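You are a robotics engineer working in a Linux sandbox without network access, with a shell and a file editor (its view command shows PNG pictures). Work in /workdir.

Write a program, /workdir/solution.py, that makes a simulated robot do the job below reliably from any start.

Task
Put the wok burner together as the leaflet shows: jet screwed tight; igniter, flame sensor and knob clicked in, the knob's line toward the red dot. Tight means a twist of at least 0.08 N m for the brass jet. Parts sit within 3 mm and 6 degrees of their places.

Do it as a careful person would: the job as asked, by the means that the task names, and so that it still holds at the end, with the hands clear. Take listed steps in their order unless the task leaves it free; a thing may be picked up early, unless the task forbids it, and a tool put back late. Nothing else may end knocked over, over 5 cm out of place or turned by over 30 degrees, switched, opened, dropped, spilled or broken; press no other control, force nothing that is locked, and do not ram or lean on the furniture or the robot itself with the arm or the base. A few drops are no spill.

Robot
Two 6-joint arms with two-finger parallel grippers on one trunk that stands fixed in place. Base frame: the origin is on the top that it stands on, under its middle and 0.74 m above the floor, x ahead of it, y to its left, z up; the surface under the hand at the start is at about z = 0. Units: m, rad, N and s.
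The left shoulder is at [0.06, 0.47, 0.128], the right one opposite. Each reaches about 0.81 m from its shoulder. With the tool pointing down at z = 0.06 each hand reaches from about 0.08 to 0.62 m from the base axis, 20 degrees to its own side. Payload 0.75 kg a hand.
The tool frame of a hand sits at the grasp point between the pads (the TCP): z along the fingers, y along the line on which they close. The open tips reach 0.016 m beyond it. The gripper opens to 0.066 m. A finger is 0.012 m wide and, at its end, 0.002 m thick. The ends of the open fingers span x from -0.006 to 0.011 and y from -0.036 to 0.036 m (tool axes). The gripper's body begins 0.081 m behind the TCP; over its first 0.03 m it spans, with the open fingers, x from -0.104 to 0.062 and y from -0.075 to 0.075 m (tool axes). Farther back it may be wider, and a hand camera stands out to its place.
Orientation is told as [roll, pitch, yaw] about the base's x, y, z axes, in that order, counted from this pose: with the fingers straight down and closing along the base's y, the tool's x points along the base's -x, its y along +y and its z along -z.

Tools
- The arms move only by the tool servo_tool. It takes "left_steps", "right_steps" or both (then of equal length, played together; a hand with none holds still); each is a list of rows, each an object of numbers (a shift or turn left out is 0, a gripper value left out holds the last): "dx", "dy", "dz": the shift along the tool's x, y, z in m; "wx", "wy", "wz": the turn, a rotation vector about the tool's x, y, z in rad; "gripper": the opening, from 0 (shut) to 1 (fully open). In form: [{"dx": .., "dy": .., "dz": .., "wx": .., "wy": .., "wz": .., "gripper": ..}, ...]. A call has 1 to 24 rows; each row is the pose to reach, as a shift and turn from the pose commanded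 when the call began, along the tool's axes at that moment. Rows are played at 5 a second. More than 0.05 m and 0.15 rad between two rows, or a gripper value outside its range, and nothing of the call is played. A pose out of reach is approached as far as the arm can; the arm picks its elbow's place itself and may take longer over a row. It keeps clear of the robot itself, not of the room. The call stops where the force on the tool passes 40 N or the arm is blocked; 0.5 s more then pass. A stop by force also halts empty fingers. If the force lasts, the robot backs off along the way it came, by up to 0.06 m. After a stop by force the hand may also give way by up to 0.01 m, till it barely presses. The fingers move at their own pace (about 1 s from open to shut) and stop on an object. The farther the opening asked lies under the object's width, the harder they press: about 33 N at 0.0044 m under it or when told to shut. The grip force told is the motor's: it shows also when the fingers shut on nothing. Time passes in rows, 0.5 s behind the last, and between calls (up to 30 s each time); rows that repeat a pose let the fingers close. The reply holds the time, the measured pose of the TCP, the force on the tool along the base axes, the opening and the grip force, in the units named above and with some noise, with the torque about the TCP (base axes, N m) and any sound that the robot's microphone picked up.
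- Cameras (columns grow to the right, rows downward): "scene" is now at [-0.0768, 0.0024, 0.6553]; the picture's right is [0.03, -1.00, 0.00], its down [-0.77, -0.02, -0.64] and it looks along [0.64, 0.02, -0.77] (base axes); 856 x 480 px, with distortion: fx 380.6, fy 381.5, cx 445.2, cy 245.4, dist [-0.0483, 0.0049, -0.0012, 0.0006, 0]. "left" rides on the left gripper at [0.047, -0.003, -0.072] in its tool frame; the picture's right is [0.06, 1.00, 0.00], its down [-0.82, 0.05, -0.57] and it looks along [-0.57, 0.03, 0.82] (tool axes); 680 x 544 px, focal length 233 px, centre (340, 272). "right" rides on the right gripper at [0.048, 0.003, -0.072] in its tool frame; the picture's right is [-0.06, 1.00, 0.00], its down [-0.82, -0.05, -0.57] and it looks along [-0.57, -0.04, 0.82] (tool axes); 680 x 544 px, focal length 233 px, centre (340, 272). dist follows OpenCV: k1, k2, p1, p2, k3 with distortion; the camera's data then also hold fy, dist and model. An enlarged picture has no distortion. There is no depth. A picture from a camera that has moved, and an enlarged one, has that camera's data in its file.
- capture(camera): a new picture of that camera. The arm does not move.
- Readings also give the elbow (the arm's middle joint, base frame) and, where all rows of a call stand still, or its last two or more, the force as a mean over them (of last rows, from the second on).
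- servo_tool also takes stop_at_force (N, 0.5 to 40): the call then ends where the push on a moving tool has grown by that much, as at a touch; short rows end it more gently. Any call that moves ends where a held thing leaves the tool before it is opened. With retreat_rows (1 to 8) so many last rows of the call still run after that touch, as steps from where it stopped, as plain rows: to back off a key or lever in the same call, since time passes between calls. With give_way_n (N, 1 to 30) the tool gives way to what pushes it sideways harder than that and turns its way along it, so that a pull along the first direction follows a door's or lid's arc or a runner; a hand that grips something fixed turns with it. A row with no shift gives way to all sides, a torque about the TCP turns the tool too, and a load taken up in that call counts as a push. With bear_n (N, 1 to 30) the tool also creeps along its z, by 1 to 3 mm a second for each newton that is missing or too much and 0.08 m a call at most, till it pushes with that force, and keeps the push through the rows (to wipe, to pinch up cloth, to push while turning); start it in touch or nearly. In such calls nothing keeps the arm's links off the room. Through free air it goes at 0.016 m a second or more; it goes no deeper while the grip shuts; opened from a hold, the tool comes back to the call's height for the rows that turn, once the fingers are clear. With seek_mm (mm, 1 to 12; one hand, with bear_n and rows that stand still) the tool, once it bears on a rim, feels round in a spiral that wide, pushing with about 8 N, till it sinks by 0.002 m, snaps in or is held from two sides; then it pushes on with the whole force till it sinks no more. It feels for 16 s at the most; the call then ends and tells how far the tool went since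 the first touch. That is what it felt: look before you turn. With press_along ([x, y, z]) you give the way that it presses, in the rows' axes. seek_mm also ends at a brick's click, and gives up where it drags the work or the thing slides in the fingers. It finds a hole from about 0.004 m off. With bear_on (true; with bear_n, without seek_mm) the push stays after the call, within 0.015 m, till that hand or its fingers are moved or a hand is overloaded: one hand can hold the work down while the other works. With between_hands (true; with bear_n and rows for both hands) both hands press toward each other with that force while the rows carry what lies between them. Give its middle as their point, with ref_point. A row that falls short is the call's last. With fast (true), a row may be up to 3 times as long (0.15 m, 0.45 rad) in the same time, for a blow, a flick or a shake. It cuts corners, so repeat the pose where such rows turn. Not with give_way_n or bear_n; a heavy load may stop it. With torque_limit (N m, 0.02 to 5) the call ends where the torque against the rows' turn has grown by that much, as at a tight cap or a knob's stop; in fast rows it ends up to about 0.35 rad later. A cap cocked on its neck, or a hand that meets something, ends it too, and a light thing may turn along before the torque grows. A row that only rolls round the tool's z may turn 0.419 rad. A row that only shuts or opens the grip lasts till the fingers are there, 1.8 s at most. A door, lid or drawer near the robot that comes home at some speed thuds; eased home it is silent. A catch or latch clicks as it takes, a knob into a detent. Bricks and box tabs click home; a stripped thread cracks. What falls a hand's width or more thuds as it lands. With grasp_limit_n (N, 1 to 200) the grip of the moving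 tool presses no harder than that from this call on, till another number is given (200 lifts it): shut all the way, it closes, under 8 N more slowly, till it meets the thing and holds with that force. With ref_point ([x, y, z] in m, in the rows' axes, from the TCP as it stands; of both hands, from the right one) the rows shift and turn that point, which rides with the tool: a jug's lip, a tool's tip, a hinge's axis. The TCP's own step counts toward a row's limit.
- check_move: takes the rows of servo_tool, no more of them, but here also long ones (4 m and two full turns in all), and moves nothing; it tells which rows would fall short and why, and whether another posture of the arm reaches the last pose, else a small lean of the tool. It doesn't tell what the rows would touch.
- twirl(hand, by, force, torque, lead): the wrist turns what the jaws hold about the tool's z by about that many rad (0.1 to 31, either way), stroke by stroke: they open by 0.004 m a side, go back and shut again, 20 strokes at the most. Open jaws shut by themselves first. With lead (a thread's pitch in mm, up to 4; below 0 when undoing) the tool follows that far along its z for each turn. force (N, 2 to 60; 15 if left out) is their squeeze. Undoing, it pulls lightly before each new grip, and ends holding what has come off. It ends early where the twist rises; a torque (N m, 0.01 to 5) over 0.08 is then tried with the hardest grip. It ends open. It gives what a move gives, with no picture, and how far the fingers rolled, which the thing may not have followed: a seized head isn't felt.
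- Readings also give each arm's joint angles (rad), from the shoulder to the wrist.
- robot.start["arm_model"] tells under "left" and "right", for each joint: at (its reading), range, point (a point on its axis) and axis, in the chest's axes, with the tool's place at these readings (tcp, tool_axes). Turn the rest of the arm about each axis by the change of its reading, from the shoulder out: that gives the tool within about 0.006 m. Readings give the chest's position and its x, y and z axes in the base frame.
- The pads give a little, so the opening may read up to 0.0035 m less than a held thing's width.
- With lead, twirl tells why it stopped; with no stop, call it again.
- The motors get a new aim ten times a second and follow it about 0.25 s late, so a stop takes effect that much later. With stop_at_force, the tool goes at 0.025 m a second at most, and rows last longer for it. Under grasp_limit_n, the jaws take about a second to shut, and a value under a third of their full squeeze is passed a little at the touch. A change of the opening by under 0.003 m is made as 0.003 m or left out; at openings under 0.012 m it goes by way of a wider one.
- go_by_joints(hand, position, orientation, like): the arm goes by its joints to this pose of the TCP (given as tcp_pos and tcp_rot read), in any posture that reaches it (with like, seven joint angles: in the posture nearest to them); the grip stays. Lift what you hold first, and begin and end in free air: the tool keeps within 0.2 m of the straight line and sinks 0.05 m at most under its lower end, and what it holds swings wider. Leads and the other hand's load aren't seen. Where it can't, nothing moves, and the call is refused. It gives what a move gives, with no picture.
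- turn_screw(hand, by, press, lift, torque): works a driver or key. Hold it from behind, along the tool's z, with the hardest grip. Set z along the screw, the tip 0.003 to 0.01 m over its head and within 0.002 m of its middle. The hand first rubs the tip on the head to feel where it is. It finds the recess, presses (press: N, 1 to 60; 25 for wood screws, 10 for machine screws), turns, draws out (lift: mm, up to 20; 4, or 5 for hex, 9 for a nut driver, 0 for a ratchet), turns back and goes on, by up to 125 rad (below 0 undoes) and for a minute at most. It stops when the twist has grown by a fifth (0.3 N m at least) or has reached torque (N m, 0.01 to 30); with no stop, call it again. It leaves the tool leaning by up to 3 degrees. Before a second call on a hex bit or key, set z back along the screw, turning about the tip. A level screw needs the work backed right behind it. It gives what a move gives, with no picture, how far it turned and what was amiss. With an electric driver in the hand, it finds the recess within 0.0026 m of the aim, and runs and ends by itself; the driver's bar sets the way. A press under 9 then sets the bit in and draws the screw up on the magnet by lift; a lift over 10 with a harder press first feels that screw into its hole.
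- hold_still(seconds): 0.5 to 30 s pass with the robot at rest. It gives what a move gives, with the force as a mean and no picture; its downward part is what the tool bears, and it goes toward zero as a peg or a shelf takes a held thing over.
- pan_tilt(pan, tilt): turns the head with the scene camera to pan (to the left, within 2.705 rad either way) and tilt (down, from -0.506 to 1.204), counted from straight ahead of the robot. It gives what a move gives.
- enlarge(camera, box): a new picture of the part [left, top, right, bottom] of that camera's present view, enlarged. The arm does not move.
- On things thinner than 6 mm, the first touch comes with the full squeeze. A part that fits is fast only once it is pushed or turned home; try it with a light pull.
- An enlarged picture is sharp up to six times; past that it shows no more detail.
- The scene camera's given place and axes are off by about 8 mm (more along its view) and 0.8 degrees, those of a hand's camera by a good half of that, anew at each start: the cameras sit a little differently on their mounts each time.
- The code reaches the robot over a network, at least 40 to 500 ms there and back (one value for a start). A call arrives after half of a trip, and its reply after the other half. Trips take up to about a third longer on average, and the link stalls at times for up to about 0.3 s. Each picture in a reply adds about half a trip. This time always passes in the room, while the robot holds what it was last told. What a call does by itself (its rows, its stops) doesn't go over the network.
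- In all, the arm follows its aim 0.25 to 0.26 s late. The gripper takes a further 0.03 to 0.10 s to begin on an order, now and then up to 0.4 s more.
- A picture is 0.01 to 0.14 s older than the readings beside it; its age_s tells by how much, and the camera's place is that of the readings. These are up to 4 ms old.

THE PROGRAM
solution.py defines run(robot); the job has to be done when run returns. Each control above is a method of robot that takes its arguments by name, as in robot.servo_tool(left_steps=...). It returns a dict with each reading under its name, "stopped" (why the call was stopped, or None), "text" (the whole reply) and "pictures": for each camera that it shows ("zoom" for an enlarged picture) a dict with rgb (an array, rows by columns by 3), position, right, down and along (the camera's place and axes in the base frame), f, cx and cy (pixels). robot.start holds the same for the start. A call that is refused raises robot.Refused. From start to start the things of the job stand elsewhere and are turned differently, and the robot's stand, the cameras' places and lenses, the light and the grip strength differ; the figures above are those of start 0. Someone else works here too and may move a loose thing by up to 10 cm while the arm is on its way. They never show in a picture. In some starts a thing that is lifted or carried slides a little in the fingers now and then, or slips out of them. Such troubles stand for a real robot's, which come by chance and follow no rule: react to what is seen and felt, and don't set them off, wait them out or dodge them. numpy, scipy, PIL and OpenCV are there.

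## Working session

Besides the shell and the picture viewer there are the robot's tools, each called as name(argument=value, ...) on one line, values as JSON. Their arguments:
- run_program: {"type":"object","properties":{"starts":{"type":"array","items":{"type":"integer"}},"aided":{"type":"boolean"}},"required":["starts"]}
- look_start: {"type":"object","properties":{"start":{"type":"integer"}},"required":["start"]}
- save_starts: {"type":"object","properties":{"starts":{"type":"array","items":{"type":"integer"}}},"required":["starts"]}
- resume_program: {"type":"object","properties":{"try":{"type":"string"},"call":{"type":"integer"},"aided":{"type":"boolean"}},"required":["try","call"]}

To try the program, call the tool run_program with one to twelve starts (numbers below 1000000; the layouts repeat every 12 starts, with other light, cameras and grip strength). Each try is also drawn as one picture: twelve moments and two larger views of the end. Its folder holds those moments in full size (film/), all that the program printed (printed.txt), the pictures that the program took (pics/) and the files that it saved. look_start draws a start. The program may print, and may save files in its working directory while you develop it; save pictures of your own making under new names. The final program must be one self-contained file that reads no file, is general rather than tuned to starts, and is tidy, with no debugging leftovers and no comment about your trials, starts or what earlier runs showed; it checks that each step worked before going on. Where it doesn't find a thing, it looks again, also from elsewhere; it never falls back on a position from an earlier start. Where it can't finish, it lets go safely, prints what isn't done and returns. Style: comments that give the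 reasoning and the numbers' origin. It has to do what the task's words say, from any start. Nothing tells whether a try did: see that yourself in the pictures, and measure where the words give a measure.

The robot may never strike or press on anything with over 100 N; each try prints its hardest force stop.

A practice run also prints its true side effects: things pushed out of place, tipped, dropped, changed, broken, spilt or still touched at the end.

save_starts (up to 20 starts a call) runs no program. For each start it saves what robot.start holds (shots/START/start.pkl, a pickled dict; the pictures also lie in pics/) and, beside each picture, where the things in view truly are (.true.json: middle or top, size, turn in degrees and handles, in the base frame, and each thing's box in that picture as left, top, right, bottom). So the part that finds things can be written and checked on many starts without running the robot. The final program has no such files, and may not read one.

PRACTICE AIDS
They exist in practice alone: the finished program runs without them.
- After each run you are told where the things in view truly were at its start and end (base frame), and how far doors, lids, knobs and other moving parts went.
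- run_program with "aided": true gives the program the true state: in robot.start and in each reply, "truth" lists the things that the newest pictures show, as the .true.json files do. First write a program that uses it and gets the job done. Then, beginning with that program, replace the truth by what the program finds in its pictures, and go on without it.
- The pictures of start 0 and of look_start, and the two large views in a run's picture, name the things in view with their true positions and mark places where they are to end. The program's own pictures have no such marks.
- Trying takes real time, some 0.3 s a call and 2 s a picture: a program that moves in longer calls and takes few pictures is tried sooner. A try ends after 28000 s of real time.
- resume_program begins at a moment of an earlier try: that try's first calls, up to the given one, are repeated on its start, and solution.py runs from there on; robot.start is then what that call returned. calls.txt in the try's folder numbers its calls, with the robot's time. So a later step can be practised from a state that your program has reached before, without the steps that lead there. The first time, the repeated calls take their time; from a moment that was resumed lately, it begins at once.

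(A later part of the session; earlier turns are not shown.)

```bash
cd /workdir && cat src/e_find.py
```

```text
# ----------------------------------------------------------------------------- finding parts

# Brightness, red over green and green over blue (logarithms): the middle and the spread of
# each paint, wide enough for daylight, lamplight and shade.
COLOURS = {"brass": ((4.55, 0.22, 0.6), (0.45, 0.2, 0.2)),
           "copper": ((4.85, 0.42, 0.4), (0.45, 0.17, 0.25)),
           "white": ((5.35, 0, 0), (0.28, 0.12, 0.12)),
           "grey": ((4.75, 0.08, 0.08), (0.35, 0.12, 0.12)),
           "black": ((4.2, -0.05, -0.08), (0.5, 0.13, 0.16)),
           "green": ((4.95, -0.37, -0.05), (0.45, 0.2, 0.17)),
           "red": ((4.7, 1, -0.05), (0.5, 0.3, 0.3))}
# Red, green and blue of the surfaces at these heights, the steel top and the board, as the
# average camera shows them.
SURFACES = {0: (140, 138, 141), BOARD: (130, 98, 82)}
# Shares of a part's edges that show: wood grain and clutter give under 0.4, the wrong part
# up to 0.6.
CLEAR, SURE, FAINT = 0.62, 0.55, 0.3
PAINT = 0.3                 # what the right colour counts beside them
UPRIGHT = 0.03              # decides between upright and upside down where both fit alike


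def tones(logs):
    return logs @ np.array([[1 / 3, 1, 0], [1 / 3, -1, 1], [1 / 3, 0, -1]], np.float32)


def on_plate(x, y, margin=0.0):
    """Whether a spot is on one of the dark plates under the arms."""
    return (x < 0.165 + margin) & (abs(abs(y) - 0.46) < 0.105 + margin)


def likeness(values, middle, width):
    return np.exp(-0.5 * (((values - middle) / width) ** 2).sum(-1))


def paint_match(views, part, blockers):
    """How much of the part's visible surface has the part's colour."""
    found, within = [0.0], part.middle + 0.9 * (sample(part.coat, 300) - part.middle)
    for view in views:
        rays = unit(carry(part.T, within) - view.eye)
        depth = part.cut(view.eye, rays)
        free = depth < first_cut(blockers, view.eye, rays)
        points = view.eye + rays[free] * depth[free, None]
        u, v = view.project(points[view.shows(points)])[0].round().astype(int).T
        found += list(likeness(tones(view.level(0)[v, u]), *COLOURS[part.colour]))
    return float(np.mean(found))


def credible(support, paint):
    """Clear edges are enough, since glossy paint mirrors its surroundings; faint ones
    need the right colour too."""
    return support + min(paint, SURE - FAINT) > SURE + 0.05


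class Chart:
    """Views from one place, laid flat as a map of the table, for the search by colour."""

    CELL = 2 * MM

    def __init__(self, views, tops):
        self.views, self.eye = views, views[0].eye
        x, y = np.mgrid[0.02:0.74:self.CELL, -0.7:0.74:self.CELL]
        self.points = np.dstack([x, y, tops.T[2, 3] + (BOARD + 8) * MM + 0 * x]).astype(np.float32)
        self.tones, sharp = np.zeros_like(self.points), np.zeros(x.shape, np.float32)
        for view in views:
            u, v = view.project(self.points)[0].astype(np.float32).transpose(2, 0, 1)
            shown = view.shows(self.points)
            flat = cv2.remap(view.level(1), u / 2, v / 2, cv2.INTER_LINEAR)
            self.tones[shown] = tones(flat[shown])
            detail = view.level(0) - cv2.GaussianBlur(view.level(0), (0, 0), 2)
            detail = cv2.GaussianBlur(np.linalg.norm(detail, axis=2), (0, 0), 3)
            sharp[shown] = cv2.remap(detail, u, v, cv2.INTER_LINEAR)[shown]
        seen = sharp > 0
        rays = unit(self.points - self.eye).reshape(-1, 3)
        heights = self.eye[2] + rays[:, 2] * tops.cut(self.eye, rays) - tops.T[2, 3]
        heights = (heights.reshape(x.shape) / MM).round()
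        # A spot is odd where it is sharper than a shadow and differs from the surface that
        # belongs there: the steel, the base's sides, the board, the table, or the dark plates
        # under the arms. Each comes with the number of cells by which its border is in doubt.
        plates = on_plate(x, y)
        surfaces = [(heights == 0, 5), ((heights < 0) & (heights > BOARD), 5),
                    (heights == BOARD, 5), ((heights == TABLE) & ~plates, 13),
                    (plates & (y > 0), 13), (plates & (y < 0), 13)]
        self.odd = (heights >= TABLE) * sharp ** 2 / (sharp ** 2 + 0.03 ** 2)
        for area, doubt in surfaces:
            if (area & seen).any():
                near = ndimage.maximum_filter(area, doubt)
                self.odd[near] *= 1 - self.plainness(area & seen)[near]

    def plainness(self, area):
        """How like its surface each spot is. Shade is followed by a mean over some 30 mm
        that leaves out what stands out."""
        ground = np.median(self.tones[area], axis=0)
        for _ in range(3):
            weights = area * (likeness(self.tones, ground, (0.2, 0.04, 0.07)) + 1e-3)
            sums = np.dstack([self.tones * weights[..., None], weights]).astype(np.float32)
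            sums = cv2.blur(cv2.blur(sums, (31, 31)), (31, 31))
            ground = sums[..., :3] / (sums[..., 3:] + 1e-9)
        return likeness(self.tones, ground, (0.25, 0.05, 0.08))

    def spots(self, part, blockers, count):
        """Rays to the likeliest patches with the part's colour and size."""
        patches = self.odd * likeness(self.tones, *COLOURS[part.colour])
        known = patches > 0.05
        rays = unit(self.points[known] - self.eye)
        known[known] = np.isfinite(first_cut(blockers, self.eye, rays))
        patches[ndimage.binary_dilation(known)] = 0
        radii = np.linalg.norm(part.skin[:, :2] - part.middle[:2], axis=1)
        inner, outer = radii.min() - 4 * MM, max(radii.max(), 8 * MM)
        beyond = 8 * MM + (part.radius if isinstance(part, Support) else outer)
        half = int(beyond / self.CELL) + 5
        x, y = self.CELL * np.mgrid[-half:half + 1, -half:half + 1]
        radii, sectors = np.hypot(x, y), (np.arctan2(y, x) % np.pi * 6 / np.pi).astype(int)
        on, *around = (cv2.filter2D(patches, -1, area / area.sum()) for area in (
            (radii >= inner) & (radii <= outer),
            *((radii > beyond) & (sectors == k) for k in range(6))))
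        # A stripe, such as the board's edge, goes on to both sides; a part does not.
        merit = cv2.GaussianBlur(on - 0.9 * np.max(around, axis=0), (0, 0), 1.5)
        peaks = np.nonzero((merit == ndimage.maximum_filter(merit, 9)) & (merit > 0.02))
        best = np.argsort(-merit[peaks])[:count]
        return list(zip(merit[peaks][best], unit(self.points[peaks][best] - self.eye)))


def leaning(tilts, step):
    """Rotations that tip a part by each tilt in all directions, about a step apart."""
    return [turn(way * Z) @ turn(tilt * Y) for tilt in tilts
            for way in np.linspace(0, 2 * np.pi, int(2 * np.pi * np.sin(tilt) / step) + 1, False)]


def lying(part, step):
    """Rotations that lay a part on its side, which for a pan support is either of its faces."""
    spins = (90, -90) if isinstance(part, Support) else [0]
    return [R @ turn(spin * DEG * Z) for R in leaning([np.pi / 2], step) for spin in spins]


def attitudes(part, relief):
    """How a part may lie: at rest, or leaning on something that high, a rack at the least."""
    step = min(4 * MM / part.radius, 15 * DEG)
    leans = np.arange(0, min(max(relief, 17 * MM) / part.radius, 46 * DEG), step)
    tilts = np.unique((part.rests[:, None] + np.r_[leans, -leans]).clip(0, np.pi))
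    return leaning(tilts, step)


def spin_marks(views, part, T, blockers):
    """Turns a part about its axis to where its spokes or its line show clearly better."""
    def merit(angle):
        marks = part.marks.at(T @ pose(rotation=turn(angle * Z)))
        traces = [Trace(view, [marks], [part.outline.at(T), *blockers], T[:3, 3]) for view in views]
        chance = 0.2 if angle else 0.1
        return sum(len(trace.points) * (trace.scores(np.zeros((1, 6)), MM)[0] - chance)
                   for trace in traces if len(trace.points))
    return T @ pose(rotation=turn(Z * max(np.arange(0, 360 / part.folds, 4) * DEG, key=merit)))


class SunkPin(Body):
    """A pin that lies on the table within an arm's plate. The plate does not bear it, but
    hides it up to some level over its axis. Its thin ends may stick out at the plate's side."""

    def __init__(self, pin, level):
        super().__init__(pin.solids, spacing=pin.spacing)
        self.level = level

    def edges(self, eye):
        foot, axis = self.T[:3, 3], self.T[:3, 2]
        across = unit(np.cross(Z, axis))
        up = np.cross(axis, across)
        points, tangents, outward = super().edges(eye)
        free = (points - foot) @ up > self.level
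        keep = free | (np.linalg.norm(np.cross(points - foot, axis), axis=1) < 4 * MM)
        found = [(points[keep], tangents[keep], (outward * free[:, None])[keep])]
        r, z = self.solids[0].a.T[..., None]
        half = np.sqrt((r ** 2 - self.level ** 2).clip(0))
        for side in (across, -across):
            rim = foot + self.level * up + z * axis + half * side
            found += [straight_edge(rim[k], rim[k + 1], side, self.spacing)
                      for k in np.flatnonzero(half[:-1] + half[1:])]
        return [np.vstack(column) for column in zip(*found)]


class Sighting:
    """A part fitted to some views, starting from pose T that is off by about shift and tilt.
    steady: its slope is known, so it turns about the vertical alone."""

    def __init__(self, views, part, T, blockers, shift, tilt, steady=False):
        def unsure(spin):
            S = spread(shift, tilt, spin, T[:3, :3])
            S[3:5] *= 0.01 if steady else 1
            return S

        grain = float(np.clip(max(shift, tilt * part.radius) / 2, 0.7 * MM, 2 * MM))
        models = [part.outline if part.marks else part]
        if part.is_pin and abs(T[2, 2]) < 0.3 and on_plate(*carry(T, part.middle)[:2], 25 * MM):
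            # The plates stand 1 to 11 mm high; each level takes 0.7 mm more off the pin's width.
            models += [SunkPin(part, level * MM) for level in (1.9, 2.8, 3.5, 4, 4.4, 4.7)]
        spin = tilt if part.folds and not part.marks else 1e-4
        fit = max((Fit(views, [model.at(T)], blockers, carry(T, part.middle), unsure(spin), grain)
                   for model in models), key=lambda fit: fit.support)
        if part.marks:
            T = spin_marks(views, part, fit.M @ T, blockers)
            fit = Fit(views, [part.at(T)], blockers, carry(T, part.middle), unsure(5 * DEG), MM,
                      search=False)
        self.T = fit.M @ T
        self.paint = paint_match(views, part.at(self.T), blockers)
        # Few edges agree by chance more easily than many.
        self.support = fit.support * min(fit.count / 40, 1)
        self.merit = fit.support * fit.count / (fit.count + 6) + UPRIGHT * self.T[2, 2]
        self.rank, self.traces = self.merit + PAINT * self.paint, fit.traces

    def against(self, rival):
        """The rank in a contest with another pose in the same view. A part that is upside down
        has the same outline, so the edges that only one pose has count extra, if they are many.
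        By chance 0.15 of them would be found."""
        for mine, other in zip(self.traces, rival.traces):
            own = mine.weights * (cdist(mine.pixels, other.pixels).min(1) > 2 * MM * mine.scale)
            if own.sum() > 50:
                return self.rank + 1.5 * (np.average(mine.found, weights=own) - 0.15)
        return self.rank


def guesses(view, part, centre, relief, blockers):
    """Rough poses of the part near a point, one for each attitude, the likeliest first."""
    reach = np.clip(part.radius, 15 * MM, 22 * MM)     # a half hidden patch lies off the middle
    steps = np.arange(-reach, reach, 1.2 * MM)
    across = turn_onto(Z, unit(centre - view.eye))[:, :2]
    shifts = np.array(list(itertools.product(steps, steps))) @ across.T
    shifts = shifts[np.linalg.norm(shifts, axis=1) < reach]
    moves = view.project(centre + shifts)[0] - view.project(centre)[0]
    near = centre + (part.skin - part.middle) * 1.2
    hiding = [body for body in blockers if isinstance(body, Part)
              and np.isfinite(body.cut(near, unit(view.eye - near))).any()]
    paint, tried = likeness(tones(view.level(1)), *COLOURS[part.colour]).astype(np.float32), []
    for R in attitudes(part, relief):
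        T = part.about(centre, R)
        trace = Trace(view, [part.outline.at(T)], hiding, centre)
        if len(trace.points):
            pixels = np.float32(view.project(carry(T, sample(part.coat, 20)))[0][:, None] + moves)
            scores = (trace.scores(np.c_[shifts, 0 * shifts], 1.5 * MM, 80) + UPRIGHT * R[2, 2]
                      + PAINT * cv2.remap(paint, pixels / 2, None, cv2.INTER_NEAREST).mean(0)
                      - 0.2 * (shifts ** 2).sum(1) / reach ** 2)
            lean = abs(part.rests - angle_between(R[:, 2], Z)).min()
            tried.append((scores.max() - 0.15 * lean, shifted(T, shifts[scores.argmax()])))
    return [T for _, T in sorted(tried, key=lambda entry: -entry[0])]


class Silhouette:
    """Rates thousands of poses of a pan support in one view at once, by the dark area
    within its outline and the edges along it. A pose is a rotation and the place of its weight."""

    def __init__(self, view, part, centre, things):
        self.view, weight = view, part.skin.mean(0)
        corners = np.insert(part.OUTLINE, 1, 0, axis=1) * MM - weight
        rim = np.vstack([np.linspace(a, b, round(length(b - a) / (6 * MM)), False)
                         for a, b in zip(corners, np.roll(corners, -1, 0))])
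        self.steps = np.roll(rim, -1, 0) - rim
        self.rim, self.walls = rim + self.steps / 2, np.cross(Y, self.steps) * 10 * MM
        grid = np.mgrid[-59:12:7, 0:1, 4:78:7].reshape(3, -1).T * MM
        self.face = grid[part.at(np.eye(4)).distance(grid, MM) < 0] - weight
        self.level = int(np.log2(view.f / length(centre - view.eye) * 1.5 * MM).clip(0, 3))
        # Red tells black from wood and steel even where it mirrors the sky.
        red = view.level(self.level + 1)[..., 0]
        self.dark = np.tanh((np.percentile(red, 65) - 0.4 - red) / 0.15)
        v, u = np.nonzero(self.dark > -0.5)
        rays = view.rays(np.c_[u, v] * 2 ** (self.level + 1))
        self.fresh = np.ones_like(red)      # zero where a known thing explains the dark
        self.fresh[v, u] = np.isinf(first_cut(things, view.eye + 35 * MM * rays, rays))
        self.fresh = ndimage.minimum_filter(self.fresh, 3)
        self.dark *= self.fresh

    def merit(self, R, spots, coarse):
        def look(maps, points, *layer):
            pixels = self.view.project(points @ R.swapaxes(1, 2) + spots[:, None])[0]
            shrunk = round(self.view.size[0] / maps.shape[-1])
            u, v = (pixels / shrunk + 0.5).astype(int).transpose(2, 0, 1)
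            return maps[(*layer, v.clip(0, maps.shape[-2] - 1), u.clip(0, maps.shape[-1] - 1))]

        sight = (unit(self.view.eye - spots)[:, None] @ R)[:, 0]
        facing, near = sight @ self.walls.T, 5 * MM * np.sign(sight[:, None] * Y)
        area = (look(self.dark, self.rim) * facing.clip(0)).sum(1)
        area += look(self.dark, self.face + near).sum(1) * abs(sight[:, 1]) * (7 * MM) ** 2
        # Where a wall shows, the outline runs along the far face.
        outline = self.rim - near * np.sign(facing)[..., None]
        du, dv, _ = (self.steps @ R.swapaxes(1, 2) @ self.view.T[:3, :3]).transpose(2, 0, 1)
        direction = np.round(np.arctan2(-du, dv) / np.pi * DIRECTIONS).astype(int) % DIRECTIONS
        edges = look(self.view.response(self.level + coarse), outline, direction)
        # Both as shares: of twice a face's area, and of the way round it.
        lengths = look(self.fresh, outline) * np.hypot(du, dv)
        return area / 0.005 + ((edges - FAINT) * lengths).sum(1) / 0.3


def tumbles(views, part, centre, blockers):
    """Like guesses, for a pan support. Leaning on its neighbours it may have any attitude,
    so random poses climb side by side, ever fewer and in ever smaller steps."""
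    def hover(R, spots):
        """By how much it is sunk into the tops, or higher above them than a rack or slot."""
        above = spots * [1, 1, 0] + 0.3 * Z
        room = spots[:, 2] + (R[:, 2] @ corners.T).min(1) - 0.3 + tops.cut(above, 0 * above - Z)
        return abs(room - room.clip(0, 18 * MM)).clip(0, 0.1)

    def merit(R, spots, coarse):
        return np.mean([one.merit(R, spots, coarse) for one in shown], 0) - hover(R, spots) / 0.1

    (tops, *things), random, weight = blockers, np.random.default_rng(0), part.skin.mean(0)
    corners = np.vstack([solid.corners for solid in part.solids]) - weight
    shown = [Silhouette(view, part, centre, things) for view in views]
    R = Rotation.from_quat(random.normal(size=(50000, 4))).as_matrix()
    R[:6000] = [turn(way * DEG * Z) @ turn_onto(up, Z)
                for up in part.UPS for way in range(0, 360, 9)] * 25
    spots = (centre + random.normal(0, 14 * MM, (len(R), 3))
             + random.uniform(-0.05, 0.1, (len(R), 1)) * unit(views[-1].eye - centre))
    best = np.argsort(hover(R, spots))[:15000]
    best = best[np.argsort(-merit(R[best], spots[best], True))]
    for stage, count in enumerate((900, 600, 400, 250, 160, 100, 70, 50, 40, 40)):
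        moves = random.normal(size=(count, 16, 6)) * 0.8 ** stage
        moves[:, 0] = 0
        moves, parents = moves.reshape(-1, 6), best[:count].repeat(16)
        R = Rotation.from_rotvec(moves[:, 3:] * 10 * DEG).as_matrix() @ R[parents]
        spots = spots[parents] + moves[:, :3] * 4 * MM
        merits = merit(R, spots, stage < 5).reshape(count, 16)
        best = (16 * np.arange(count) + merits.argmax(1))[np.argsort(-merits.max(1))]
    return [(merits.flat[k], pose(spots[k], R[k]) @ pose(-weight)) for k in best]


class Place(collections.namedtuple("Place", "body local")):
    """A pose that goes along with a body."""

    @property
    def T(self):
        return self.body.T @ self.local


class Bench:
    """What is known of the burner, of the furniture around it and of the parts."""

    def __init__(self, burner, feet):
        self.parts = kit()
        self.fittings, self.tops = Body(FITTINGS, burner), Body([BASE, *TOPS], burner)
        self.stands, self.bounds = Body(STANDS, burner), Body(BOUNDS, burner)
        self.feet, self.mast = feet, Body([MAST], pose())

    @property
    def burner(self):
        return self.fittings.T

    def move_burner(self, T):
        """The burner stands loose on the board, and takes along what is on it."""
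        M = levelled(T, self.burner[2, 3]) @ inverse(self.burner)
        riders = [part for part in self.things()[2:] if self.on_burner(part.centre)]
        for body in [self.fittings, *riders]:
            body.T = M @ body.T
        base = Block(carry(inverse(self.tops.T) @ self.burner, BASE.corners) / MM)
        self.tops = Body([base, *TOPS], self.tops.T)

    def on_burner(self, point):
        return BASE.distance(carry(inverse(self.burner), [point]) * [1, 1, 0] - MM * Z)[0] < 0

    def things(self, but=None):
        """All that stands on the tops."""
        return [self.fittings, self.stands] + [
            part for part in self.parts if part is not but and part.T is not None]

    def solids(self, but=None):
        return [self.tops, *self.things(but)]

    def obstacles(self, but=None):
        return [*self.things(but), self.bounds, *self.feet, self.mast]

    def free(self, part, seats, racks=()):
        """Those of some seats on the burner and racks on the board that no other part is in."""
        taken = [other.T[:3, 3] for other in self.things(part)[2:] if other.name == part.name]
        places = [Place(self.stands, T) for T in racks] + [Place(self.fittings, T) for T in seats]
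        return [place for place in places
                if all(length(place.T[:3, 3] - foot) > 20 * MM for foot in taken)]

    def grounded(self, part, T, eye):
        """Slides a part along the line of sight till it rests on something, as one picture
        tells its direction far better than its distance. None if it could not lie so."""
        bearers = [self.tops, self.fittings, self.stands] + [
            other for other in self.things(part)[2:] if self.holder(other, other.T)]
        skin = carry(T, sample(part.skin, 300))
        shifts = np.arange(-24, 24, 0.8)[:, None] * MM * unit(carry(T, part.middle) - eye)
        room = distances(bearers, (skin + shifts[:, None]).reshape(-1, 3), 4 * MM)
        room = room.reshape(len(shifts), -1)
        # It rests where it touches something on all sides of its weight.
        outward = (skin - skin.mean(0)) @ np.array([heading(k * 30 * DEG) for k in range(12)]).T
        rests = [k for k, gaps in enumerate(room) if abs(gaps.min()) < 1.5 * MM
                 and outward[gaps < 3 * MM].max(0).min() > -4 * MM]
        return shifted(T, shifts[min(rests, key=lambda k: abs(room[k].min()))]) if rests else None

    def heights(self, points, but=None):
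        """How high whatever stands under these points reaches."""
        above = np.atleast_2d(points) * [1, 1, 0] + 0.3 * Z
        return 0.3 - first_cut(self.solids(but), above, 0 * above - Z)

    def drop(self, part, T):
        """How far a part in that pose can sink before it lies on something."""
        skin = carry(T, part.skin)
        return float(np.clip((skin[:, 2] - self.heights(skin, part)).min(), 0, 0.2))

    def holder(self, part, T):
        """The seat or rack in which a part in that pose stands, if any."""
        return next((place for place in self.free(part, part.seats, RACKS)
                     if length((place.T - T)[:2, 3]) < 12 * MM and abs(T[2, 2]) > 0.8), None)

    def rim(self, part, T):
        """How far a part in that pose has to rise to be free."""
        return part.depth if self.holder(part, T) else 0.0

    def covers(self, part, points):
        """The loose parts, the last first, that lie over some points of a loose part which is
        in or near its seat."""
        if part.fastening or part.T is None or all(
                length((part.T - self.burner @ seat)[:2, 3]) > 20 * MM for seat in part.seats):
            return []
        return [other for other in self.parts[:self.parts.index(part):-1]
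                if not other.fastening and other.T is not None
                and np.isfinite(other.cut(carry(part.T, points), 0 * points + Z)).any()]

    def place_of(self, part):
        """Where the part is. A holder tells that better than a picture does."""
        holder = self.holder(part, part.T)
        ground = self.fittings if self.on_burner(part.centre) else self.stands
        T = matched(part, holder.T, part.T) if holder else part.T
        return Place(ground, inverse(ground.T) @ T)

    def relief(self, part, centre):
        """How uneven the ground is around a part at that spot."""
        around = [centre + share * part.radius * heading(k * 22.5 * DEG)
                  for k in range(16) for share in (0.5, 1.1)]
        return np.ptp(self.heights(around, part).clip(-1))

    def settled(self, part, T, eye):
        """Like grounded; and with nothing to lean on, the part lies at rest."""
        centre, tilt = carry(T, part.middle), angle_between(T[:3, 2], Z)
        if isinstance(part, Support):
            up = max(part.UPS @ T[:3, :3].T, key=lambda up: up[2])
            weight = carry(T, part.skin.mean(0))
            T = motion(np.r_[0, 0, 0, turn_vector(turn_onto(up, Z))], weight) @ T
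        elif self.relief(part, centre) < 2 * MM:
            rest = min(part.rests, key=lambda rest: abs(rest - tilt))
            axis = np.sin(rest) * heading(bearing(T[:3, 2])) + np.cos(rest) * Z
            T = part.about(centre, turn_onto(T[:3, 2], axis) @ T[:3, :3])
        return self.grounded(part, T, eye)

    def recognise(self, view, part, centre, blockers):
        """The best sighting of the part near a point, in a pose in which it could lie."""
        if isinstance(part, Support):
            return self.recognise_support([view], part, centre, blockers)
        sightings, axes = [], []
        for T in guesses(view, part, centre, self.relief(part, centre), blockers)[:30]:
            T = self.settled(part, T, view.eye) if len(sightings) < 4 else None
            if T is not None and all(angle_between(T[:3, 2], axis) > 2 * MM / part.radius
                                     for axis in axes):
                seen = Sighting([view], part, T, blockers, 2 * MM, 3 * MM / part.radius)
                axes += [T[:3, 2], seen.T[:3, 2]]
                seen.T = self.settled(part, seen.T, view.eye)
                if seen.T is not None:
                    sightings.append(seen)
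        return max(sightings, key=lambda seen: seen.rank, default=None)

    def recognise_support(self, views, part, centre, blockers):
        """Mirrored in depth, a support has nearly the same outline. A second view tells the
        two apart, and so does whether it could lie there."""
        found, tried, eye = [], [], views[0].eye
        for merit, rough in tumbles(views, part, centre, blockers):
            for T in (self.settled(part, rough, eye), rough):
                # The sums are 1 + 2 cos of the angle between two poses: 18 and 6 degrees.
                if T is not None and len(found) < 10 and (T * rough)[:3, :3].sum() > 2.9 and all(
                        (T * other)[:3, :3].sum() < 2.99 for other in tried):
                    seen = Sighting(views, part, T, blockers, 2.5 * MM, 4 * DEG)
                    resting = self.grounded(part, seen.T, eye)
                    seen.T = seen.T if resting is None or views[1:] else resting
                    found.append((seen.support + merit / 2 + 0.1 * (resting is not None)
                                  - 0.2 * self.clashes(part, seen.T), seen))
                    tried += [T, seen.T]
        return max(found, key=lambda entry: entry[0])[1]

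    def clashes(self, part, T):
        return distances(self.things(part), carry(T, part.skin), MM).min() < -3 * MM

    def search(self, chart, part, hiders, closer, count):
        """Sightings of the part at up to count patches of its colour, the likeliest first.
        closer gives an enlarged view of some points."""
        blockers, found = self.solids(part) + hiders, []
        spots = chart.spots(part, [*self.things(part), self.bounds, *self.feet, *hiders], count)
        for patch, ray in spots:
            ground = self.tops.cut(chart.eye, ray[None])[0]
            if np.isinf(ground) or (patch < 0.6 * spots[0][0] and any(
                    credible(seen.support, seen.paint) for _, seen in found)):
                continue
            low, *raised = (chart.eye + ray * (ground + z * MM / ray[2]) for z in (9, 28, 47))
            view = closer(around(low, part.radius + 25 * MM))
            seen = self.recognise(view, part, low, blockers)
            # Propped on the base's edge or on the burner, its middle is higher and nearer.
            for centre in raised * (not isinstance(part, Support)):
                if not (seen and seen.merit > CLEAR) and (
                        self.relief(part, centre) > (centre - low)[2] - 6 * MM):
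                    both = filter(None, [seen, self.recognise(view, part, centre, blockers)])
                    seen = max(both, key=lambda sighting: sighting.rank, default=None)
            if seen and seen.merit + PAINT * patch > FAINT and not self.clashes(part, seen.T) and (
                    seen.paint > 0.1 or seen.merit > CLEAR and isinstance(part, Support)):
                found.append((seen.rank + 2 * PAINT * patch, seen))
        return [seen for _, seen in sorted(found, key=lambda entry: -entry[0])]
```

```bash
cd /workdir && cat src/g_see.py && cat tools/t_review.py && ls runs | tail -20 && ls tools
```

```text
# ----------------------------------------------------------------------------- looking

def matched(part, T, model):
    """Of the poses in which the part looks the same as in T, the one nearest to the model."""
    if part.folds:
        return max(alike(part, T), key=lambda other: (other * model)[:3, :3].sum())
    axis = -T[:3, 2] if part.reversible and T[:3, 2] @ model[:3, 2] < 0 else T[:3, 2]
    return part.about(carry(T, part.middle), turn_onto(model[:3, 2], axis) @ model[:3, :3])


def misfit(part, T, goal):
    """How far a part's middle is from where it would be at the goal, and by what angle."""
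    twist = twist_of(matched(part, T, goal) @ inverse(goal), carry(goal, part.middle))
    return length(twist[:3]), length(twist[3:])


class Eyes:
    """All that is done with the three cameras."""

    def __init__(self, robot, arms):
        self.robot, self.arms, self.lens = robot, arms, Lens(robot, "scene")
        self.head, self.bench = None, None
        self.refuted = collections.defaultdict(list)    # where a close look found no such part

    def head_view(self, points):
        return View(self.lens.shoot(self.head, points), self.head)

    def limbs(self):
        return [limb for arm in self.arms for limb in arm.limbs()]

    def overview(self):
        """Six enlarged pictures that cover the arms' reach. The burner as first seen in them,
        set level, defines the frame, and so tells the head's pose in it."""
        if self.bench is None:
            self.robot.pan_tilt(pan=0.0, tilt=0.95)
            self.head = camera_pose(self.lens.shoot(None))
        views = [self.head_view(list(itertools.product(xs, ys, (0, 0.04))))
                 for xs in ((0.08, 0.34), (0.3, 0.68))
                 for ys in ((-0.6, -0.16), (-0.2, 0.24), (0.2, 0.64))]
        if self.bench is None:
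            seen = self.find_burner(views)
            self.bench = Bench(levelled(seen, seen[2, 3]), [arm.foot for arm in self.arms])
            self.head = self.bench.burner @ inverse(seen) @ self.head
            self.balance(self.lens, self.head_view(around(seen[:3, 3], 0.2)))
            return self.overview()
        if not self.track_burner(views):
            self.bench.move_burner(self.find_burner(views))
            self.track_burner(views)
        return views

    def balance(self, lens, view):
        """Finds a camera's colour cast in a view of the burner and the board."""
        u, v = np.mgrid[:view.size[0]:8, :view.size[1]:8].reshape(2, -1)
        rays, tops, gains = view.rays(np.c_[u, v]), self.bench.tops, np.ones(3)
        heights = view.eye[2] + rays[:, 2] * tops.cut(view.eye, rays) - tops.T[2, 3]
        free = np.isinf(first_cut(self.limbs(), view.eye + 35 * MM * rays, rays))
        for height, colour in SURFACES.items():
            shown = view.rgb[v, u][free & (abs(heights - height * MM) < MM)]
            if len(shown) > 50:
                gains *= np.sqrt(colour / np.median(shown, axis=0).clip(1))
        lens.gains = gains / gains.mean()

    def find_burner(self, views):
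        """Fits the burner's fittings around each round red patch, in any turn."""
        dots = []
        for view in views:
            red = likeness(tones(view.level(0)), *COLOURS["red"])
            blobs = cv2.GaussianBlur(red, (0, 0), 3) - 2 * cv2.GaussianBlur(red, (0, 0), 12)
            v, u = np.nonzero((blobs == ndimage.maximum_filter(blobs, 25)) & (blobs > 0.02))
            for merit, ray in zip(blobs[v, u], view.rays(np.c_[u, v])):
                # The robot stands on the table, so the steel top is about that much above zero.
                dots.append((merit, view.eye + ray * (-TABLE * MM - view.eye[2]) / ray[2]))
        dots = [dot for _, dot in sorted(dots, key=lambda entry: -entry[0])[:4]]
        for yaw, dot in itertools.product(sorted(range(-180, 180, 12), key=abs), dots):
            T = pose(dot, turn(yaw * DEG * Z)) @ place(-DOT_X, 0, 0)
            sight = turn_onto(Z, unit(dot - views[0].eye))
            unsure = spread((3 * MM, 3 * MM, 15 * MM), 0, axes=sight)
            near = [view for view in views if view.shows(around(T[:3, 3], 0.07)).any()]
            fit = Fit(near, [Body(FITTINGS, T)], [], dot, unsure + spread(0, DEG, 5 * DEG), 3 * MM)
            T = fit.M @ T
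            fit = Fit(near, [Body(FITTINGS, T)], [], dot, spread(12 * MM, DEG), MM, search=False)
            if fit.support > SURE:
                return fit.M @ T
        raise Trouble("the burner is not to be seen")

    def survey(self, parts, views, closer, patches=6):
        """Checks that these parts lie where they did, and seeks those that don't. Clear
        sightings are settled first, big parts before small ones, so that a faint one cannot
        take another part's place. Without a clear one, the last known place is the best guess."""
        bench, hiders = self.bench, self.limbs()
        before = {part: part.T for part in sorted(parts, key=lambda part: -part.radius)
                  if part.T is None or not self.lies_at(views, part, part.T, hiders)}
        for part in before:
            part.T = None
        for part in before:
            if isinstance(part, Support):
                part.T = next((place.T for place in bench.free(part, SLOTS, RACKS[::-1])
                               if self.lies_at(views, part, place.T, hiders, unseen=False)), None)
            part.sure = part.T is not None and before[part] is None
        chart = Chart(views, bench.tops) if before else None
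        for least in (CLEAR, 0):
            for part in before:
                if part.T is None:
                    seen = next((seen for seen in bench.search(chart, part, hiders, closer, patches)
                                 if seen.merit > CLEAR or not self.is_refuted(part, seen.T)), None)
                    if seen and seen.merit > least:
                        part.T = seen.T
                        part.sure = seen.merit > CLEAR and not isinstance(part, Support)
            for part, T in before.items():
                part.T = T if part.T is None else part.T

    def review(self):
        """Unseats the parts that the head no longer sees in their seats. Of one that is mostly
        hidden by now, it can tell nothing."""
        view = self.head_view(around(self.bench.burner[:3, 3] + 30 * MM * Z, 0.12))
        self.track_burner([view])
        for part in self.bench.parts:
            if part.seat is not None:
                blockers = self.bench.solids(part) + self.limbs()
                there = Fit([view], [part], blockers, part.centre, spread(0.5 * MM, 0.7 * DEG),
                            0.7 * MM, search=False)
                other = Sighting([view], part, part.T, blockers, 3 * MM, 4 * DEG)
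                if there.count > 80 and there.support < max(FAINT, other.support - 0.2):
                    print(f"the {part.name} has left its seat")
                    part.T, part.seat, part.sure, part.fast = other.T, None, False, False
                elif part.marks and not part.fastening:
                    T = spin_marks([view], part, part.T, blockers)
                    if misfit(part, T, part.T)[1] > 6 * DEG:
                        print(f"the {part.name} has turned in its seat")
                        part.T, part.seat = T, None

    def refute(self, part):
        if part.T is not None:
            self.refuted[part].append(part.centre)
        part.T, part.sure = None, False

    def is_refuted(self, part, T):
        return any(length(carry(T, part.middle) - spot) < 15 * MM for spot in self.refuted[part])

    def lies_at(self, views, part, T, hiders, unseen=True):
        """Whether the views show the part in that pose; unseen where they can't tell."""
        centre, blockers = carry(T, part.middle), self.bench.solids(part) + hiders
        views = [view for view in views if view.shows(centre)]
        fit = Fit(views, [part.at(T)], blockers, centre, spread(3 * MM, 3 * DEG))
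        if fit.count < 25:
            return unseen
        return credible(fit.support, paint_match(views, part.at(fit.M @ T), blockers))

    def find_fingers(self, arm, views):
        """The camera sits some mm off its given place; the open fingers in its pictures
        tell where."""
        views = [copy.copy(view) for view in views]
        for grain, search in ((2.5 * MM, True), (0.7 * MM, False)):
            for view in views:
                view.T = arm.eye
            ends, roots = (Body(finger_pair(sections, OPEN / MM), np.eye(4), MM)
                           for sections in (FINGER_END, FINGER_ROOT))
            fit = Fit(views, [ends], [roots], arm.eye[:3, 3], spread(5 * MM, 0.5 * DEG),
                      grain, search)
            if fit.support < SURE:
                raise Trouble(f"the {arm.name} camera does not show its fingers")
            arm.eye = inverse(fit.M) @ arm.eye

    def fit_landmarks(self, views, pivot, doubt, others=()):
        """Fits the burner's fittings together with the parts that are seated on it."""
        bench = self.bench
        marks = [bench.fittings, *others] + [part for part in bench.parts if part.seat is not None]
        blockers = self.limbs() + [thing for thing in bench.things() if thing not in marks]
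        grain = float(np.clip(length(doubt[:3]) / 2, MM, 4 * MM))
        return Fit(views, marks, blockers, pivot, doubt, grain)

    def track_burner(self, views):
        """Follows the burner, which creeps by a mm or two under the work; tells if it could."""
        burner = self.bench.burner
        fit = self.fit_landmarks(views, burner[:3, 3],
                                 spread((1.5 * MM, 1.5 * MM, 0.01 * MM), 0.002 * DEG, 0.5 * DEG))
        seen = fit.support > 0.45 and fit.count > 60
        if seen:
            self.bench.move_burner(fit.M @ burner)
        return seen

    def find_hand(self, arm, views, others=()):
        """Corrects the arm's model by the landmarks as its camera sees them."""
        here = arm.pose
        fit = self.fit_landmarks(views, here[:3, 3], arm.doubt(), others)
        if fit.support < 0.4 or fit.count < 60:
            return False
        arm.seen_at(inverse(fit.M) @ here, fit.cover)
        for view in views:
            view.T = arm.pose @ arm.eye
        return True

    def untangle(self, arm, part):
        """Finds a pan support's attitude anew, in views from several sides."""
        views = self.views_of(arm, part, 35 * MM)
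        blockers = self.bench.solids(part) + self.limbs()
        seen = Sighting(views, part, part.T, blockers, 3 * MM, 3 * DEG)
        weight = carry(part.T, part.skin.mean(0))
        other = self.bench.recognise_support(views, part, weight, blockers)
        part.T = other.T if other.support > seen.support + 0.03 else seen.T

    def inspect(self, arm, part, shift):
        """A close look at a lying part, which is thought to be within about shift of part.T."""
        bench = self.bench
        if isinstance(part, Support) and not part.sure:
            self.untangle(arm, part)
        view = arm.view(around(part.centre, part.radius + 3 * shift + 4 * MM))
        blockers = bench.solids(part) + [arm.fingers()]
        tilt = max(shift / part.radius, 2 * DEG)
        seen = Sighting([view], part, part.T, blockers, shift, tilt)
        # From straight above a slope hardly shows, so a new one has to fit clearly better.
        steady = Sighting([view], part, part.T, blockers, shift, tilt, steady=True)
        seen = seen if seen.rank > steady.rank + 0.03 else steady
        if not part.reversible:
            T = part.about(part.centre, part.T[:3, :3] @ DOWN)
            flipped = Sighting([view], part, T, blockers, shift, tilt)
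            seen = flipped if flipped.against(seen) > seen.against(flipped) + 0.02 else seen
        if isinstance(part, Support):
            if part.sure and seen.support < 0.7:    # its straight edges fit wrong poses that well
                part.sure = False
                return self.inspect(arm, part, shift)
        elif seen.support < SURE:
            other = bench.recognise(view, part, part.centre, blockers)
            seen = other if other and other.against(seen) > seen.against(other) + 0.03 else seen
        if not credible(seen.support, seen.paint):
            self.refute(part)
            raise Trouble(f"the {part.name} is not where it was seen")
        # Where it seems to hover or be sunk, either the arm is lower or higher than thought,
        # or the distance is off, which rests on a size known to about 0.1 mm.
        held = inverse(arm.pose) @ matched(part, seen.T, part.T)
        T = None if bench.holder(part, seen.T) else bench.grounded(part, seen.T, view.eye)
        if T is not None and abs(T[2, 3] - seen.T[2, 3]) < 12 * MM:
            vague = 0.1 * MM * length(part.centre - view.eye) / part.skin[:, 0].max() + 0.3 * MM
            arm.seen_at(shifted(arm.pose, (T - seen.T)[2, 3] * Z),
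                        np.diag([1, 1, vague / 3, 1, 1, 1]) ** 2)
            T = bench.grounded(part, arm.pose @ held, (arm.pose @ arm.eye)[:3, 3])
        part.T, part.sure = arm.pose @ held, True
        if T is not None and length((T - part.T)[:3, 3]) < 6 * MM:
            part.T = T

    def aligned(self, view, point, doubt, others):
        """Corrects one view's pose by the landmarks in it; tells if it could."""
        fit = self.fit_landmarks([view], point, doubt, others)
        view.T = inverse(fit.M) @ view.T
        return fit.support > 0.45 and fit.count > 100

    def side_views(self, point, others):
        """The burner around a point, from the parked hands, which look at it from the sides."""
        views = [arm.view(around(0.7 * point + 0.3 * self.bench.burner[:3, 3], 0.1))
                 for arm in self.arms if arm.parked]
        return [view for view in views
                if self.aligned(view, point, spread(6 * MM, 0.7 * DEG), others)]

    def views_of(self, arm, part, margin=15 * MM):
        """Views of a part at the hand from all three cameras, brought into agreement by the
        landmarks. Beside the burner there may be none; then the hand's own view has to do."""
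        wide, close = arm.view(), arm.view(around(part.centre, part.radius + margin))
        head = self.head_view(around(part.centre, part.radius + margin + 10 * MM))
        others = [] if self.bench.on_burner(part.centre) else [self.bench.stands]
        if others:
            if not (self.find_hand(arm, [wide, close], others)
                    and self.aligned(head, part.centre, spread(1.5 * MM, 0.1 * DEG), others)):
                return [close]
        elif not any([self.track_burner([head]), self.find_hand(arm, [wide, close])]):
            self.overview()
            self.review()
            raise Trouble("the burner is not as it was seen")
        return [close, head, *self.side_views(part.centre, others)]

    def measure(self, arm, part, shift, tilt):
        """Finds a held or placed part; each view gives the distance that the others lack."""
        held = arm.part is part
        if held:
            part.T = arm.pose @ inverse(arm.grip.G)
        views = self.views_of(arm, part)
        if held:
            part.T = arm.pose @ inverse(arm.grip.G)
        blockers = self.bench.solids(part) + self.limbs()
        seen = Sighting(views, part, part.T, blockers, shift, tilt)
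        if seen.support < SURE:
            wider = Sighting(views, part, part.T, blockers, 3 * shift, 3 * tilt)
            seen = wider if wider.support > seen.support + 0.05 else seen
        part.sure = seen.support > FAINT
        if not part.sure:
            raise Trouble(f"the {part.name} is not to be seen at the {arm.name} hand")
        part.T = seen.T
        if held:
            arm.grip = arm.grip._replace(G=inverse(part.T) @ arm.pose)
__name__='x'; exec(open('/workdir/tools/revpics.py').read())
START=pickle.load(open('/workdir/shots/0/start.pkl','rb'))
class Pics:
    def __init__(s,run):
        s.d=f'/workdir/runs/{run}/pics/'; s.start=dict(START,pictures={c:pic(s.d+f'000_{c}.png') for c in('scene','left','right')}); s.queue=[f for f,_ in scene_pics(run)]
    def pan_tilt(s,**k): pass
    def capture(s,camera): return {'pictures':{'scene':pic(sorted(glob.glob(s.d+'00[1-9]_scene.png'))[-1])}}
    def enlarge(s,**k): return {'pictures':{'zoom':pic(s.queue.pop(0))}}
def reviews(run):
    """job and the review pictures"""
    R=Pics(run); job=Job(R)
    if run<'052': R.queue=R.queue[:6]+[R.queue[4]]+R.queue
    for a in job.arms: a.q=a.solve(job.parking(a)); a.gap=OPEN
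    job.eyes.overview(); b=job.bench=job.eyes.bench; got=[]
    R.enlarge=lambda camera,box:(got.append(box),{'pictures':{'zoom':R.start['pictures']['scene']}})[1]
    job.eyes.head_view(around(b.burner[:3,3]+30*MM*Z,.12)); del R.enlarge
    f=R.start['pictures']['scene']['f']*R.start['pictures']['scene']['rgb'].shape[1]/(got[0][2]-got[0][0]); S=scene_pics(run); out=[]
    for k,(p,j) in enumerate(S):
        if k>12 and (k+1==len(S) or abs(S[k+1][1]['f']-S[0][1]['f'])<25 and abs(S[k+1][1]['cx']-S[0][1]['cx'])<60):
            v=View(dict(j,rgb=np.zeros((480,856,3),np.uint8)),job.eyes.head); px=v.project(around(b.burner[:3,3]+30*MM*Z,.12))[0]
            if abs(np.ptp(px[:,1])-Image.open(p).size[1])<12: out.append(p)
    return job,out
def stats(run):
    job,ps=reviews(run); b=job.bench; e=job.eyes; rows=[]
    for k,(p,new) in enumerate(zip(ps,b.parts)):
        new.seat=b.free(new,new.seats)[0]; new.T=new.seat.T
        job.robot.queue=[p]; view=e.head_view(around(b.burner[:3,3],.1)); e.track_burner([view])
        for part in b.parts[:k+1]:
            bl=b.solids(part)+e.limbs()
            there=Fit([view],[part],bl,part.centre,spread(.5*MM,.7*DEG),.7*MM,search=False); other=Sighting([view],part,part.T,bl,3*MM,4*DEG)
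            rows.append((run,os.path.basename(p)[:-9],k,part.name,there.support,there.count,other.support,misfit(part,other.T,part.T),paint_match([view],part,bl)))
    return len(ps),rows
if len(sys.argv)>1:
    import multiprocessing as mp
    cv2.setNumThreads(1); runs=[os.path.basename(d) for a in sys.argv[1:] for d in sorted(glob.glob('/workdir/runs/'+a))]
    res=[stats(r) for r in runs]; print([(r[-4:],n) for r,(n,_) in zip(runs,res)]); rows=sum((r for _,r in res),[]); pickle.dump(rows,open('/tmp/rev.pkl','wb'))
    for name in dict.fromkeys(r[3] for r in rows):
        rs=sorted((r for r in rows if r[3]==name and r[5]>80),key=lambda r:r[4]-max(.3,r[6]-.2))
        if rs: print(name,len(rs),'med %.2f'%np.median([r[4] for r in rs]),*['| %s:%s k%d %.2f/%d o%.2f p%.2f'%(r[0][9:],r[1],r[2],r[4],r[5],r[6],r[8]) for r in rs[:7]])
058_start238
058_start239
060_start235
061_start220
061_start235
062_start235
063_start235
064_start220
065_start240
065_start241
065_start242
065_start243
065_start244
065_start245
065_start246
065_start247
065_start248
065_start249
065_start250
065_start251
__pycache__
ba.py
bases.py
bench.py
build.sh
cast.py
cast2.py
cmp.py
dev.py
devlog.py
drops.py
ed.py
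first.py
flips.py
hooks.py
k.py
l.sh
last.sh
log.sh
mkbench.py
mkdrops.py
mont.py
plans.py
plates.py
proud.py
replay.py
review.py
revpics.py
seq.py
slips.py
sol_220.py
sol_235.py
sol_dev.py
sol_drop.py
sol_plate.py
sol_res.py
sum.sh
t_206.py
t_flip.py
t_plate.py
t_review.py
unused.py
```

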